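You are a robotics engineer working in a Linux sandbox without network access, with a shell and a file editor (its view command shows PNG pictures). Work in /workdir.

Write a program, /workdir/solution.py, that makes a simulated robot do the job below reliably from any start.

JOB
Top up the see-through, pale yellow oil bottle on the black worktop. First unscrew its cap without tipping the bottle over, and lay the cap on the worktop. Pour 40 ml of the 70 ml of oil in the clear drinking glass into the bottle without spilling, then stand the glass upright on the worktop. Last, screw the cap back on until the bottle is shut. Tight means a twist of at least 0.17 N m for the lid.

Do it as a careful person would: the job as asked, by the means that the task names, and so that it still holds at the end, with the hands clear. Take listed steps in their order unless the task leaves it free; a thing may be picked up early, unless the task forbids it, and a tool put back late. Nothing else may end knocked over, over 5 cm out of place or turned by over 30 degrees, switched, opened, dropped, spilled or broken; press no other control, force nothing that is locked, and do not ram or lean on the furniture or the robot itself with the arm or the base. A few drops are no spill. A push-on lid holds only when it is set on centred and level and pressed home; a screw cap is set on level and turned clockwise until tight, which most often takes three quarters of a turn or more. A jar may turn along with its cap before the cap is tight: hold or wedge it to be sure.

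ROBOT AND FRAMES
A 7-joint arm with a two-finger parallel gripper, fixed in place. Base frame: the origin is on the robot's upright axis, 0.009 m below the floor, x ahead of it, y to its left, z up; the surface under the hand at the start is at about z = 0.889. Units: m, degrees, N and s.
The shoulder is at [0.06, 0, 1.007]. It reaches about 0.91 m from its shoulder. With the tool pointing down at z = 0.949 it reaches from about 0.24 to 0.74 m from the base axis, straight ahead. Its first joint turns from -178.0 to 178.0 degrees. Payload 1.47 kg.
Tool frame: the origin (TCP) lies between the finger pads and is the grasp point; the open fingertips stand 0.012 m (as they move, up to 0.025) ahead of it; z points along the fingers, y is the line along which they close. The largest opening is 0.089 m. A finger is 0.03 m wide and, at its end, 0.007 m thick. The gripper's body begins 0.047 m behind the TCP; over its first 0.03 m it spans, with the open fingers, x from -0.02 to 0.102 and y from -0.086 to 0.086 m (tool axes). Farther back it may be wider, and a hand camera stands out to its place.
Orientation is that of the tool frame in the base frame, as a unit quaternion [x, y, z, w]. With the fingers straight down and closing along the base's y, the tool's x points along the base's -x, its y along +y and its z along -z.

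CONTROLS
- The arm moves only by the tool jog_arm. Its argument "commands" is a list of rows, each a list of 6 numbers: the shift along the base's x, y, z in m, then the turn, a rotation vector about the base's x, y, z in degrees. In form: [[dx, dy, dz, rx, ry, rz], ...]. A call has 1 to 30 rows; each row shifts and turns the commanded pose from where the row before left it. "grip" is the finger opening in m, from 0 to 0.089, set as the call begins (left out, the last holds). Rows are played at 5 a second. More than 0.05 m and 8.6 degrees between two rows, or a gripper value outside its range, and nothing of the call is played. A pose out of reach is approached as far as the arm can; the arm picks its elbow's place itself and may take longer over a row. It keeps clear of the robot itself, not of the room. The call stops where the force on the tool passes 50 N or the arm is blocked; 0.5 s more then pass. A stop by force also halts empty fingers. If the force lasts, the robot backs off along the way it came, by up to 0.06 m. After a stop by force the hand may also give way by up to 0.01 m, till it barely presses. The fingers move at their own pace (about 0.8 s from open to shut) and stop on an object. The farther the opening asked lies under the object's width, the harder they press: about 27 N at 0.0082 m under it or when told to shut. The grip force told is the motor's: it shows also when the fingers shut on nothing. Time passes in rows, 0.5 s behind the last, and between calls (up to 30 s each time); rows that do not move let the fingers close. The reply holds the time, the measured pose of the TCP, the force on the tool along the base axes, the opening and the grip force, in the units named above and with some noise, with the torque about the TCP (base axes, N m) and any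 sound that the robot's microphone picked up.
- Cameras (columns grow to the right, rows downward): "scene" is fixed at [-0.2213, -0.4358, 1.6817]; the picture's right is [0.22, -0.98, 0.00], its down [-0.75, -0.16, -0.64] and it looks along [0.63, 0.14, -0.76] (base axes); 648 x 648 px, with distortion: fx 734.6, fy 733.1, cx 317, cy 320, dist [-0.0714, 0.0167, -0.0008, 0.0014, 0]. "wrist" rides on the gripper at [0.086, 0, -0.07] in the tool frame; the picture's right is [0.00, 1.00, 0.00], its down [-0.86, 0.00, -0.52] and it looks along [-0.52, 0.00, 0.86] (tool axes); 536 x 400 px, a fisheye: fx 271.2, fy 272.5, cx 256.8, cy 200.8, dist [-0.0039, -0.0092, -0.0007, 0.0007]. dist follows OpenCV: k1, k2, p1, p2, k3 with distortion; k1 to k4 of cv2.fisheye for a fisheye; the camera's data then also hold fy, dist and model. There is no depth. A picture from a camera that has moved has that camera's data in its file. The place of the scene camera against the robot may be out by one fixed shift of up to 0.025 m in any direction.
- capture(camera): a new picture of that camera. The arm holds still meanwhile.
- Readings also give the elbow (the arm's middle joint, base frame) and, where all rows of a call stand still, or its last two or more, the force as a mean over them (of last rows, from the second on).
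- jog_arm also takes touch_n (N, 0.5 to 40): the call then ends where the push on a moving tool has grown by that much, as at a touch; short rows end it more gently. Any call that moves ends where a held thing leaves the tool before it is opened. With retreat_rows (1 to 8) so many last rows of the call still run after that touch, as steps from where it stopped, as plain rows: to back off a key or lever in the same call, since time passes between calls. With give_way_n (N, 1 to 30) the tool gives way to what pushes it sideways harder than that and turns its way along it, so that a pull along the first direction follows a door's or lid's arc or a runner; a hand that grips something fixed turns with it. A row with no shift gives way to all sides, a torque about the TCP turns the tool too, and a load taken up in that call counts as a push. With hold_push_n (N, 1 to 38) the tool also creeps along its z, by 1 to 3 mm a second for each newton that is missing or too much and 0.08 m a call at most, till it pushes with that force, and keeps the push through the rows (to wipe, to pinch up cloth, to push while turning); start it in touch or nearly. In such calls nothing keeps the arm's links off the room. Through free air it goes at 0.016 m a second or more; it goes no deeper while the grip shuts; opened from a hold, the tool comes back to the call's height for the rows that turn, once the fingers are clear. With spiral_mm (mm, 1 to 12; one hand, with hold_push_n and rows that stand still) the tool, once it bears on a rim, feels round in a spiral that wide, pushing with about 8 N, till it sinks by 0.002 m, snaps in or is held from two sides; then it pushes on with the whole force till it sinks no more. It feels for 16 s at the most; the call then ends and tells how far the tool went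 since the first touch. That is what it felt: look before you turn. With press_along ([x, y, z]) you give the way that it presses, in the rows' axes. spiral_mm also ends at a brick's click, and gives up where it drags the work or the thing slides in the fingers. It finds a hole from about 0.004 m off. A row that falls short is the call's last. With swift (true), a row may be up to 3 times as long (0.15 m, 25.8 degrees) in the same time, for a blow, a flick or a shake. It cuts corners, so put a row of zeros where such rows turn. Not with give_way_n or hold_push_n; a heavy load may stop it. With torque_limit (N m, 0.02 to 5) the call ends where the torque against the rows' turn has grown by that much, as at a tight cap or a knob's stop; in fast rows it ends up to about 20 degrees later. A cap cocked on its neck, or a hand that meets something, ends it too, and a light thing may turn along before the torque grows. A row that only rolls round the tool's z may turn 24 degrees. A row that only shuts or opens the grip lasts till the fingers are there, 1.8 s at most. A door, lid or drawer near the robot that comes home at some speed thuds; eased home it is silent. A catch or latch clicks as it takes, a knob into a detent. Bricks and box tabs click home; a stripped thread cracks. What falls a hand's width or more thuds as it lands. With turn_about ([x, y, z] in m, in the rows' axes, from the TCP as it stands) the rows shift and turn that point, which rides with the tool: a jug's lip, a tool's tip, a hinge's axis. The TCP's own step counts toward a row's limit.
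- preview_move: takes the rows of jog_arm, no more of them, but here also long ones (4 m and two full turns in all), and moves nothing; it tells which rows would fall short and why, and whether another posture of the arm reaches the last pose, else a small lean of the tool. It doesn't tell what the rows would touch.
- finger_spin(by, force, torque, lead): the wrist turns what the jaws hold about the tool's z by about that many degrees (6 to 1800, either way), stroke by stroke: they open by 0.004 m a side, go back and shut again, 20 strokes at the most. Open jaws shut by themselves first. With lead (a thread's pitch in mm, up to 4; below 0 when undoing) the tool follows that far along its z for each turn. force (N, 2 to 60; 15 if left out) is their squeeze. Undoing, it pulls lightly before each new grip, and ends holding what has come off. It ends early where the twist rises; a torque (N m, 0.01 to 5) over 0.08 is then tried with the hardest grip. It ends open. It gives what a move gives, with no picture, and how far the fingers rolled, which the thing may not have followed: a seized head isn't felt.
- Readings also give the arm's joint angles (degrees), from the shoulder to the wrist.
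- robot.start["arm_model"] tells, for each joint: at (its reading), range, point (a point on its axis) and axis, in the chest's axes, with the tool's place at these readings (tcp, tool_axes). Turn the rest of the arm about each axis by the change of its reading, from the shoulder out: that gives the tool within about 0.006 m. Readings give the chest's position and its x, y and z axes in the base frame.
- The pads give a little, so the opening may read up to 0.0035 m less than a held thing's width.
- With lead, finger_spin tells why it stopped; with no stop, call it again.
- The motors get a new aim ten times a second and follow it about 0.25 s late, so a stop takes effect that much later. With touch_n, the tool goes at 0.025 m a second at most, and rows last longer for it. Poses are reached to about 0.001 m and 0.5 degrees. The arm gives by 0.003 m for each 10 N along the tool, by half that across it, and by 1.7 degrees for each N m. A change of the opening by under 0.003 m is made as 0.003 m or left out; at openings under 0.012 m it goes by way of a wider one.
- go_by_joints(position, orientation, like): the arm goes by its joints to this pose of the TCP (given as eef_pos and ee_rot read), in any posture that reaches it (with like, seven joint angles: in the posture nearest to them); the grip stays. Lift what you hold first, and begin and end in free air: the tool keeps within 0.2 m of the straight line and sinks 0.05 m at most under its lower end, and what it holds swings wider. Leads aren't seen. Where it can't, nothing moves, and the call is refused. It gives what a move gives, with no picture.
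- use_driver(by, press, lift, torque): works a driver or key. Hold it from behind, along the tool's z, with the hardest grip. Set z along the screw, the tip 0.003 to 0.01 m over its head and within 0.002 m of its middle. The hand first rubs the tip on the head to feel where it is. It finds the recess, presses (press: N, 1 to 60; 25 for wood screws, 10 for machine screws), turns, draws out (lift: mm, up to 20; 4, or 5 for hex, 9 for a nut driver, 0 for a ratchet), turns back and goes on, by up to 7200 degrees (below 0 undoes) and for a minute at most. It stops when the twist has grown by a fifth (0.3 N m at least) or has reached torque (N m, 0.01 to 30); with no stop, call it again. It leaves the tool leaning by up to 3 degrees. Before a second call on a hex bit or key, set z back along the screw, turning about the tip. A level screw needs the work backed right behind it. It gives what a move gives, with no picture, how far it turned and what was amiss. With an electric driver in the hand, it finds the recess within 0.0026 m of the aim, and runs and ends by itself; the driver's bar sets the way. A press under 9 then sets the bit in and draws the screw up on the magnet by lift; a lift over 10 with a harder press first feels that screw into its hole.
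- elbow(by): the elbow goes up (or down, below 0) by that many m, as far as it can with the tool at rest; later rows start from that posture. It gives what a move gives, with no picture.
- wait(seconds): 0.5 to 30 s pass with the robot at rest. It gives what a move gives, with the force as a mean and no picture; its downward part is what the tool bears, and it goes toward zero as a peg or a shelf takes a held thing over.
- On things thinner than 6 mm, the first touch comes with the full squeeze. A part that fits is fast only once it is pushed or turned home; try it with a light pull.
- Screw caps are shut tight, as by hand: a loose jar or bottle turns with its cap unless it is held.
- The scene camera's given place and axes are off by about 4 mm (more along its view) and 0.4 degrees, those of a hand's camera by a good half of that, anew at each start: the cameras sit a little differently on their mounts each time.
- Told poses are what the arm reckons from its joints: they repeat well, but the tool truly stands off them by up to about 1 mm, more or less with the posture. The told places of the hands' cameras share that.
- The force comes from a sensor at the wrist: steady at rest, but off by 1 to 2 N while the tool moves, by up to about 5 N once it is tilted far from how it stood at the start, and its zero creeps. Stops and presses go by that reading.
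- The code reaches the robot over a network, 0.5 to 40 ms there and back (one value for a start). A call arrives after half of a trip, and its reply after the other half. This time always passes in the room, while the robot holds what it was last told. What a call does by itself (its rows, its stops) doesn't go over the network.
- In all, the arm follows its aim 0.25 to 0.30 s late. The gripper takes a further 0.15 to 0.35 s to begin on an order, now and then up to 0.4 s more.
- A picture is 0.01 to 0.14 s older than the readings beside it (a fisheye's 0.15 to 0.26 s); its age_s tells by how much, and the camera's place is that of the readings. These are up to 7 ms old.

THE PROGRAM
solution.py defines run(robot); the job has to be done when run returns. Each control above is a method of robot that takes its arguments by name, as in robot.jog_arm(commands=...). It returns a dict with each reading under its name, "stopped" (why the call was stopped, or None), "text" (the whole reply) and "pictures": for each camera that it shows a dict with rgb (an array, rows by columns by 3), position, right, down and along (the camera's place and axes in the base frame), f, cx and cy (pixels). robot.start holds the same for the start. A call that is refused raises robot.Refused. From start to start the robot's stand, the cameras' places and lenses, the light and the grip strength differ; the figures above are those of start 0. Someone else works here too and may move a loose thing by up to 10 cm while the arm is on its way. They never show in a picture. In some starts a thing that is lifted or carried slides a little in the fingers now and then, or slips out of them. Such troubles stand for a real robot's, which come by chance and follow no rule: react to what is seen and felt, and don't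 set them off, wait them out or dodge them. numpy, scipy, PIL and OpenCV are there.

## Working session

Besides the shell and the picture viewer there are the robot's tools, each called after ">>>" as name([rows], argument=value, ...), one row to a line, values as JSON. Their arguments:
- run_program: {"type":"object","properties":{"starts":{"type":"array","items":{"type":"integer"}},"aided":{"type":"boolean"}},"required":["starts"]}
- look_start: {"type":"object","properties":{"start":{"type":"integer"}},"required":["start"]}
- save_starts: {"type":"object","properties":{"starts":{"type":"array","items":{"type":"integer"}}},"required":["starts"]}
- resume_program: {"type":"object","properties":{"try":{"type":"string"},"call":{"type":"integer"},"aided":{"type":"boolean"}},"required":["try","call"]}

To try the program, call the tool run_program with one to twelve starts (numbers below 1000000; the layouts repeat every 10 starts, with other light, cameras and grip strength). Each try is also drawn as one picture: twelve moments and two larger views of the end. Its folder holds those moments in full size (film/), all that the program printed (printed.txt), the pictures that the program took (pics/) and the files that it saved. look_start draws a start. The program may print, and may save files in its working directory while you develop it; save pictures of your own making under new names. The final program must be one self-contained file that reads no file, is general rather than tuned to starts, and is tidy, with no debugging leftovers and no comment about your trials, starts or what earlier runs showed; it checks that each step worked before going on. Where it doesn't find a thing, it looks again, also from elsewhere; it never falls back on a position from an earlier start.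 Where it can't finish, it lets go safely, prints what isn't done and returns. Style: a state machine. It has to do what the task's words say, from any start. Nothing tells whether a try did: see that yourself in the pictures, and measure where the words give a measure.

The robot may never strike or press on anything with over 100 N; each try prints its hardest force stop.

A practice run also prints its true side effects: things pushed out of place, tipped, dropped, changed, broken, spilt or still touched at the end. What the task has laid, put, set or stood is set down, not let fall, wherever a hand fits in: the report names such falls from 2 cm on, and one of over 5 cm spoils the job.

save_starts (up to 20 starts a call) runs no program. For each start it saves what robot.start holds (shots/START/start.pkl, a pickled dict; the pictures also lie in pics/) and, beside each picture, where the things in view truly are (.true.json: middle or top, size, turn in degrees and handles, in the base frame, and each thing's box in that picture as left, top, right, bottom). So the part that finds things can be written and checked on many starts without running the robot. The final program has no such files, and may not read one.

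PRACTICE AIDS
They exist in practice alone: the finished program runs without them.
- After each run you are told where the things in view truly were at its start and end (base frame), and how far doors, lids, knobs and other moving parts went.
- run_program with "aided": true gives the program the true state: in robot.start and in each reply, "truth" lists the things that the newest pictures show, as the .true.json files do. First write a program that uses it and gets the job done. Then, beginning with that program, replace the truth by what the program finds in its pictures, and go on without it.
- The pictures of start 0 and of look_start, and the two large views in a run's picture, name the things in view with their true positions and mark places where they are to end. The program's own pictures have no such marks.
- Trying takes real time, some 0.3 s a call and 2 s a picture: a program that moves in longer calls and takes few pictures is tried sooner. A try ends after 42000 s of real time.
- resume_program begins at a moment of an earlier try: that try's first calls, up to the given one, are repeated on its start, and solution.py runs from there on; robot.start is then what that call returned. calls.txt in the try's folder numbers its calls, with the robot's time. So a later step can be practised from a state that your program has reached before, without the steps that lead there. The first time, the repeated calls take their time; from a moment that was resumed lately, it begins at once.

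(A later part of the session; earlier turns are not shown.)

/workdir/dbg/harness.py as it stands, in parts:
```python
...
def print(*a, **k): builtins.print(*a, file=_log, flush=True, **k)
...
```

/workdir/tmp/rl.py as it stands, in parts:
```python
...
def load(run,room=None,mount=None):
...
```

View /workdir/runs/034_start6005/film.png

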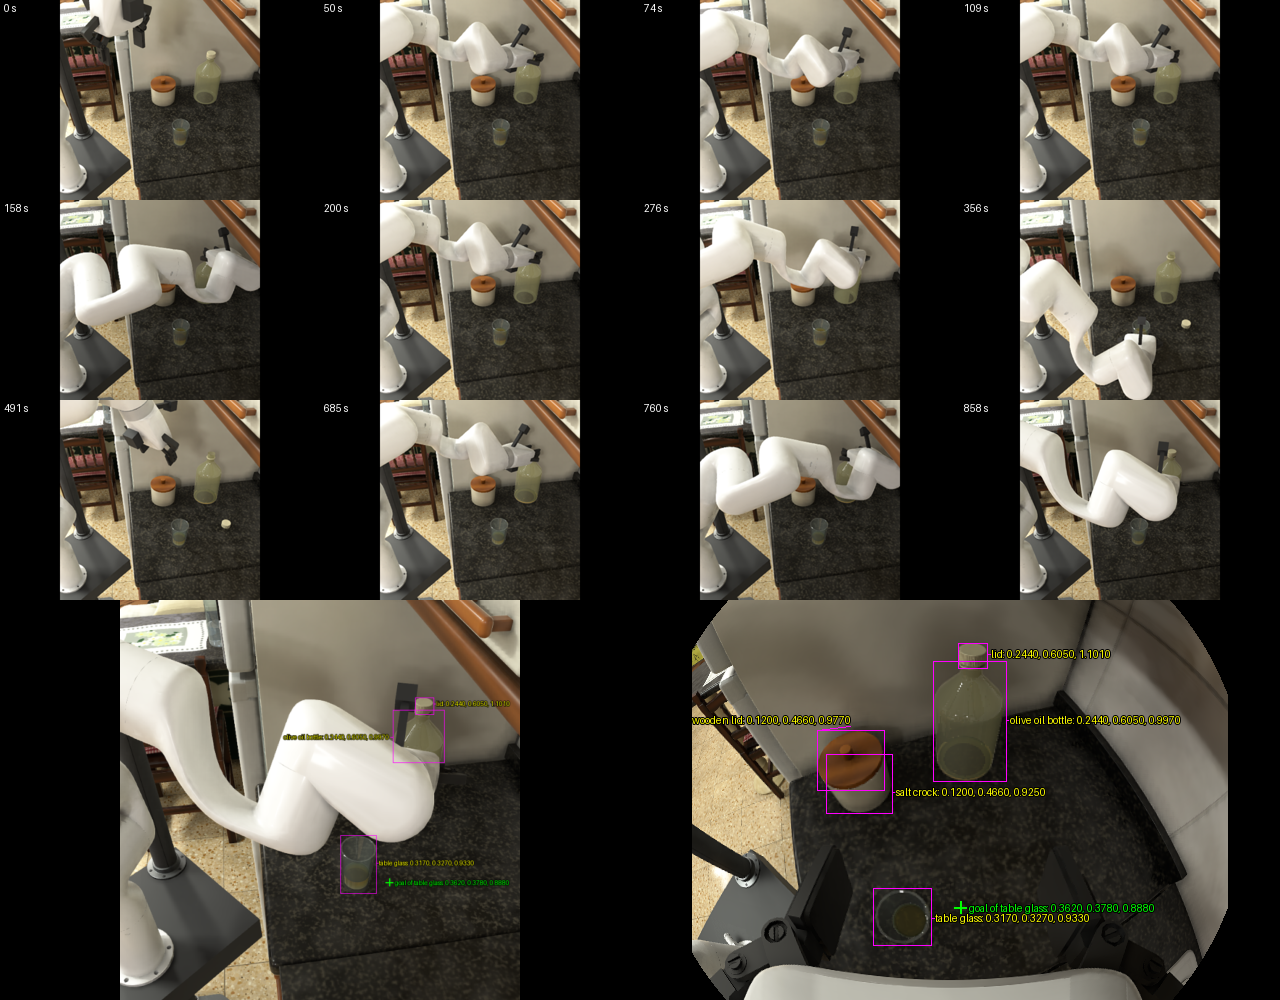

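View /workdir/runs/034_start9008/film.png

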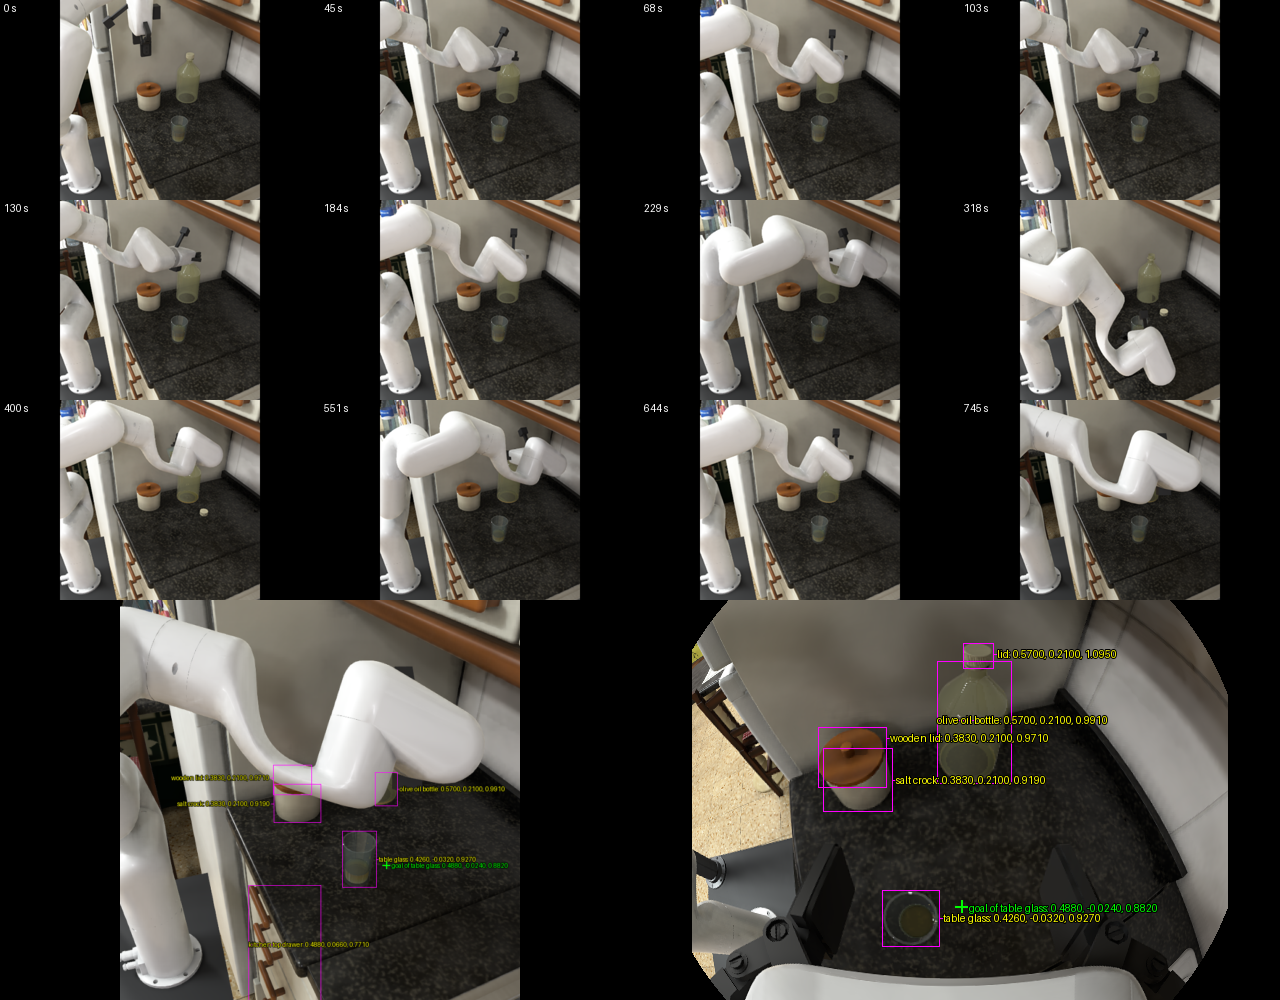

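```bash
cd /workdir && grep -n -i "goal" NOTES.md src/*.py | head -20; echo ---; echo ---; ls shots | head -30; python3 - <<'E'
import json,glob
f=sorted(glob.glob('/workdir/shots/0/pics/*scene*.true.json'))
print(f)
print(json.dumps(json.load(open(f[0])))[:3000])
E
```

```text
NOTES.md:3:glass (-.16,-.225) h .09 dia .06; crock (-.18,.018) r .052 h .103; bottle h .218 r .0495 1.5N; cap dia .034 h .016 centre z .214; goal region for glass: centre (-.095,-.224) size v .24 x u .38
src/05_geom.py:19:def lean_onto(start, goal):
src/05_geom.py:21:    normal = np.cross(start, goal)
src/05_geom.py:22:    return turn(unit(normal) * np.degrees(np.arctan2(norm(normal), start @ goal)))
src/40_arm.py:48:def split(start, goal, stride, swing):
src/40_arm.py:50:    step = start.step_to(goal)
src/40_arm.py:127:    def solve(self, joints, goal, raise_elbow=0.02):
src/40_arm.py:133:            error = tool.step_to(goal)
src/40_arm.py:167:        for goal in poses:
src/40_arm.py:168:            for row in split(at, goal, 0.02, 8):
src/40_arm.py:179:    def posture(self, goal):
src/40_arm.py:181:        wrist = (self.room @ goal).apply([0, 0, -0.25]) - self.model["point"][0]
src/40_arm.py:183:        joints = self.solve(seed, goal, raise_elbow=0.3)
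src/40_arm.py:214:        for start, goal in zip((self.aim,) + poses, poses):
src/40_arm.py:215:            rows += split(start, goal, stride, swing)
src/40_arm.py:222:    def creep(self, goal):
src/40_arm.py:224:        return bool(self.jog(split(self.aim, goal, 0.0015, 1.0), touch_n=3.0))
src/40_arm.py:240:    def route(self, goal, cylinders):
src/40_arm.py:241:        """Poses that lead to a goal clear of the room, or None."""
src/40_arm.py:243:        if not self.can_follow([goal], cylinders):
---
run 028 aided de---
0
1
10
100
101
102
103
104
105
106
107
108
109
11
110
111
112
113
114
115
116
117
118
119
12
120
121
122
123
124
['/workdir/shots/0/pics/000_scene.true.json']
{"time_s": 0.0, "things": [{"name": "olive oil bottle", "centre": [0.543, -0.42, 0.998], "size": [0.099, 0.099, 0.218], "yaw": -51.0, "tilt": 0, "foot_top_z": [0.889, 1.107], "box": [384, 180, 465, 312]}, {"name": "table glass", "centre": [0.268, -0.436, 0.934], "size": [0.06, 0.057, 0.09], "yaw": -51.0, "tilt": 0, "foot_top_z": [0.889, 0.979], "box": [383, 389, 435, 467]}, {"name": "end worktop", "top": [0.309, -0.483, 0.889], "size": [0.24, 0.38], "yaw": -141.0}, {"name": "souvenir magnet", "centre": [0.474, -0.011, 1.285], "size": [0.101, 0.091, 0.004], "yaw": -141.0, "tilt": 90, "foot_top_z": [1.24, 1.33], "box": [57, -13, 71, 35]}, {"name": "round magnet", "centre": [0.548, 0.051, 1.251], "size": [0.06, 0.046, 0.008], "yaw": -141.0, "tilt": 90, "foot_top_z": [1.228, 1.275], "box": [52, 3, 73, 46]}, {"name": "wooden lid", "centre": [0.446, -0.267, 0.978], "size": [0.104, 0.104, 0.028], "yaw": -51.0, "tilt": 0, "foot_top_z": [0.964, 0.992], "box": [262, 253, 340, 314]}, {"name": "palm magnet", "centre": [0.558, 0.056, 1.335], "size": [0.107, 0.095, 0.004], "yaw": -141.0, "tilt": 90, "foot_top_z":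 [1.288, 1.383], "box": [51, -13, 64, 10]}, {"name": "lid", "centre": [0.543, -0.42, 1.102], "size": [0.034, 0.034, 0.016], "yaw": -51.0, "tilt": 0, "foot_top_z": [1.094, 1.11], "box": [420, 161, 449, 187]}, {"name": "round magnet", "centre": [0.555, 0.057, 1.192], "size": [0.077, 0.056, 0.008], "yaw": -141.0, "tilt": 90, "foot_top_z": [1.164, 1.22], "box": [61, 41, 79, 84]}]}
```

View /workdir/start0/pics/000_scene.png

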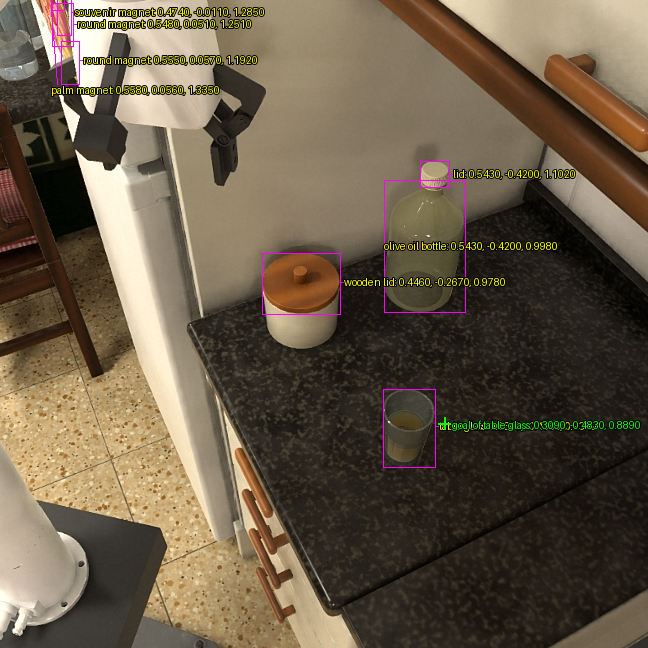

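```bash
cd /workdir && grep -n "left the tool" runs/034_start6005/calls.txt | cut -c1-250; sed -n 1,3p runs/034_start6005/calls.txt | cut -c1-200; awk 'NR>=185 && NR<=260' runs/034_start6005/calls.txt | cut -c1-150; grep -n "def lay_cap" -A32 solution.py; grep -n "def run" -B45 -A25 solution.py | tail -110
```

```text
1 1.1 s wait
2 1.1 s capture
3 1.2 s capture
185 264.1 s jog_arm
186 265.5 s jog_arm
187 266.5 s wait
188 267.5 s wait
189 268.6 s wait
190 268.7 s capture
191 270.2 s jog_arm
192 271.3 s wait
193 271.4 s capture
194 272.1 s jog_arm
195 273.2 s wait
196 274.2 s wait
197 276.0 s jog_arm
198 277.2 s wait
199 278.3 s wait
200 278.3 s capture
201 279.4 s jog_arm
202 280.5 s wait
203 281.5 s wait
204 282.6 s jog_arm
205 283.6 s wait
206 284.6 s wait
207 286.8 s jog_arm
208 287.8 s wait
209 288.8 s wait
210 289.9 s wait
211 289.9 s capture
212 290.9 s jog_arm
213 291.8 s elbow
214 294.5 s jog_arm
215 295.3 s elbow
216 297.1 s jog_arm
217 297.9 s elbow
218 299.5 s jog_arm
219 301.2 s jog_arm
220 303.1 s jog_arm
221 305.7 s jog_arm
222 307.5 s go_by_joints
223 308.6 s wait
224 308.7 s capture
225 310.7 s go_by_joints
226 311.8 s wait
227 311.8 s capture
228 315.3 s go_by_joints
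229 316.4 s wait
230 316.5 s capture
231 318.8 s go_by_joints
232 319.9 s wait
233 319.9 s capture
234 321.7 s go_by_joints
235 322.8 s wait
236 322.8 s capture
237 337.7 s jog_arm
238 340.4 s jog_arm
239 341.6 s wait
240 341.6 s capture
241 344.7 s jog_arm
242 346.7 s wait
243 347.8 s wait
244 347.8 s capture
245 350.4 s wait
246 351.5 s wait
247 351.5 s capture
248 352.8 s jog_arm
249 354.8 s jog_arm
250 355.9 s wait
251 357.0 s wait
252 357.1 s capture
253 358.8 s jog_arm
254 359.9 s wait
255 360.0 s capture
256 366.1 s jog_arm
257 367.2 s wait
258 367.3 s capture
259 376.2 s jog_arm
260 377.3 s wait
1295:    def lay_cap(self):
1296-        self.look()
1297-        self.set_down(CAP_SPOT)
1298-        self.back_off()
1299-        self.find(CAP)
1300-        return self.take_cap if self.done_pouring else self.reach_glass
1301-
1302-    def fetch_cap(self):
1303-        """Bring a fallen cap to a free place; unless it is upright, roll it over by a quarter."""
1304-        arm, top, axis = self.arm, self.places[CAP], self.cap_axis
1305-
1306-        def askew(heading):
1307-            return abs(ahead(heading + 90) @ axis) > 0.1
1308-
1309-        def awkwardness(way):
1310-            heading, pitch = way
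1311-            return askew(heading), PINCH_PITCHES.index(pitch), -ahead(heading) @ ahead(75.0)
1312-
1313-        arm.grip(OPEN_AT_FALLEN_CAP)
1314-        headings = heading_of(axis) + np.arange(0, 360, 15)
1315-        ways = sorted(itertools.product(headings, PINCH_PITCHES), key=awkwardness)
1316-        backs = (0.0, 0.02, 0.05)
1317-        plans = ([standoff(cap_pinch(top, *way), back, 0.045), cap_pinch(top, *way)]
1318-                 for way in ways for back in backs)
1319-        heading, pitch = ways[self.begin(plans, CAP, slack=SLACK) // len(backs)]
1320-        above = arm.aim
1321-        arm.creep(cap_pinch(top, heading, pitch))
1322-        if arm.grip(0.0) < 0.7 * CAP.height:
1323-            raise Setback("the fingers missed the cap")
1324-        self.held = CAP
1325-        self.note_hold(Pose(top * (1, 1, 0.5)))
1326-        arm.move(above, stride=0.008)
1327-        if axis[2] < 0.5 and pitch == STEEP_PITCH and not askew(heading):
899-
900-
901-def glass_grasp(top, heading):
902-    return side_hand(top - GLASS_GRIP_DEPTH * UP, heading, GLASS_PITCH)
903-
904-
905-def standoff(hand, back, up):
906-    return hand.shifted(up * UP - back * ahead(hand.heading))
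907-
908-
909-def swung(pose, centre, angle):
910-    """A pose turned about the vertical through a point."""
911-    return Pose(centre, turn(angle * UP)) @ pose.shifted(-centre)
912-
913-
914-class Job:
915-    """A state machine: each state is a method that returns the next one."""
916-
917-    def __init__(self, robot):
918-        self.robot = robot
919-        self.arm = Arm(robot)
920-        self.surveyed = False
921-        self.places = {}  # the tops of the things, where they last stood
922-        self.cap_axis = UP
923-        self.held = None
924-        self.hold = None  # the held thing's pose in the tool frame
925-        self.hold_opening = None
926-        self.oil_before = self.oil = None
927-        self.tilts_reached = []  # one for each pour
928-        self.shut_top = None
929-        self.mouth_under_cap = None
930-        self.turned = 0.0
931-        self.push = SEAL_PRESS
932-        self.firm_twists = []  # of the strokes that ended against the seal
933-        self.tight = False
934-
935:    def run(self):
936-        state, steps, setbacks = self.survey, 0, 0
937-        while state:
938-            steps += 1
939-            if steps > MOST_STEPS or setbacks > MOST_SETBACKS:
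940-                state = self.withdraw
941-            try:
942-                state = state()
943-            except (Setback, self.robot.Refused) as trouble:
944-                print(f"{state.__name__}: {trouble}")
945-                setbacks += 1
946-                state = None if state == self.withdraw else self.recover
947-        self.report()
948-
949-    def report(self):
950-        if abs(self.poured - OIL_WANTED) > 2 * OIL_TOLERANCE:
951-            print(f"Not done: {self.poured:.0f} ml are poured instead of {OIL_WANTED:.0f} ml.")
952-        else:
953-            print(f"{self.poured:.0f} ml of the {self.oil_before:.0f} ml in the glass are poured.")
954-        if self.tight:
955-            print(f"The bottle is shut with a twist of {max(self.firm_twists):.2f} N m.")
956-        elif self.shut_top is not None:
957-            print("Not done: the cap is not screwed back on tight.")
958-        if self.held:
959-            print(f"Not done: the {self.held.name} could not be set down.")
960-
--
1450-            if landed and top[2] < BOTTLE.height + CAP.height - 0.005:
1451-                self.places[CAP] = np.r_[top[:2], self.shut_top + THREAD_RISE]
1452-                self.let_go(OPEN_AT_CAP)
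1453-                self.push, self.turned, self.firm_twists = TURNING_PRESS, 0.0, []
1454-                return self.tighten
1455-            arm.move(arm.aim.shifted(0.016 * UP), stride=0.004)
1456-            self.mouth_under_cap = None  # the miss may have nudged the bottle
1457-        raise Setback("the cap does not go over the neck")
1458-
1459-    def tighten(self):
1460-        """One clockwise stroke. The cap is tight once two hard-pressed strokes have ended firm."""
1461-        first, last = self.headings(TURNING_PITCH)
1462-        sealing = self.push > TURNING_PRESS
1463-        if sealing:
1464-            last = min(last, first + (15 if self.firm_twists else 35))
1465-        tare = self.grasp_cap_on_bottle(last)
1466-        twist = self.stroke(first - last, self.push, tare) - self.release_cap()
1467-        self.turned += last - first
1468-        if sealing and twist > TIGHT_TWIST:
1469-            self.firm_twists.append(twist)
1470-        if len(self.firm_twists) >= 2:
1471-            if self.turned < 215 and self.places[CAP][2] > self.shut_top + THREAD_RISE / 2:
1472-                print("The cap sits cocked on the neck; it comes off again.")
1473-                self.turned, self.firm_twists = 0.0, []
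1474-                return self.loosen
1475-            self.tight = True
1476-            return self.withdraw
1477-        if twist > SLIP_LEVER * self.push or self.turned > 230:
1478-            self.push = SEAL_PRESS - 2
1479-        if self.turned > 900:
1480-            raise Setback("the cap does not get tight")
1481-        return self.tighten
1482-
1483-    def recover(self):
1484-        """Get clear, and look where everything is now."""
1485-        if not self.surveyed:
1486-            return self.survey
1487-        self.get_clear()
1488-        return self.take_stock(self.look_round())
1489-
1490-    def withdraw(self):
1491-        if self.surveyed:
1492-            self.get_clear()
1493-
1494-
1495:def run(robot):
1496-    Job(robot).run()
```

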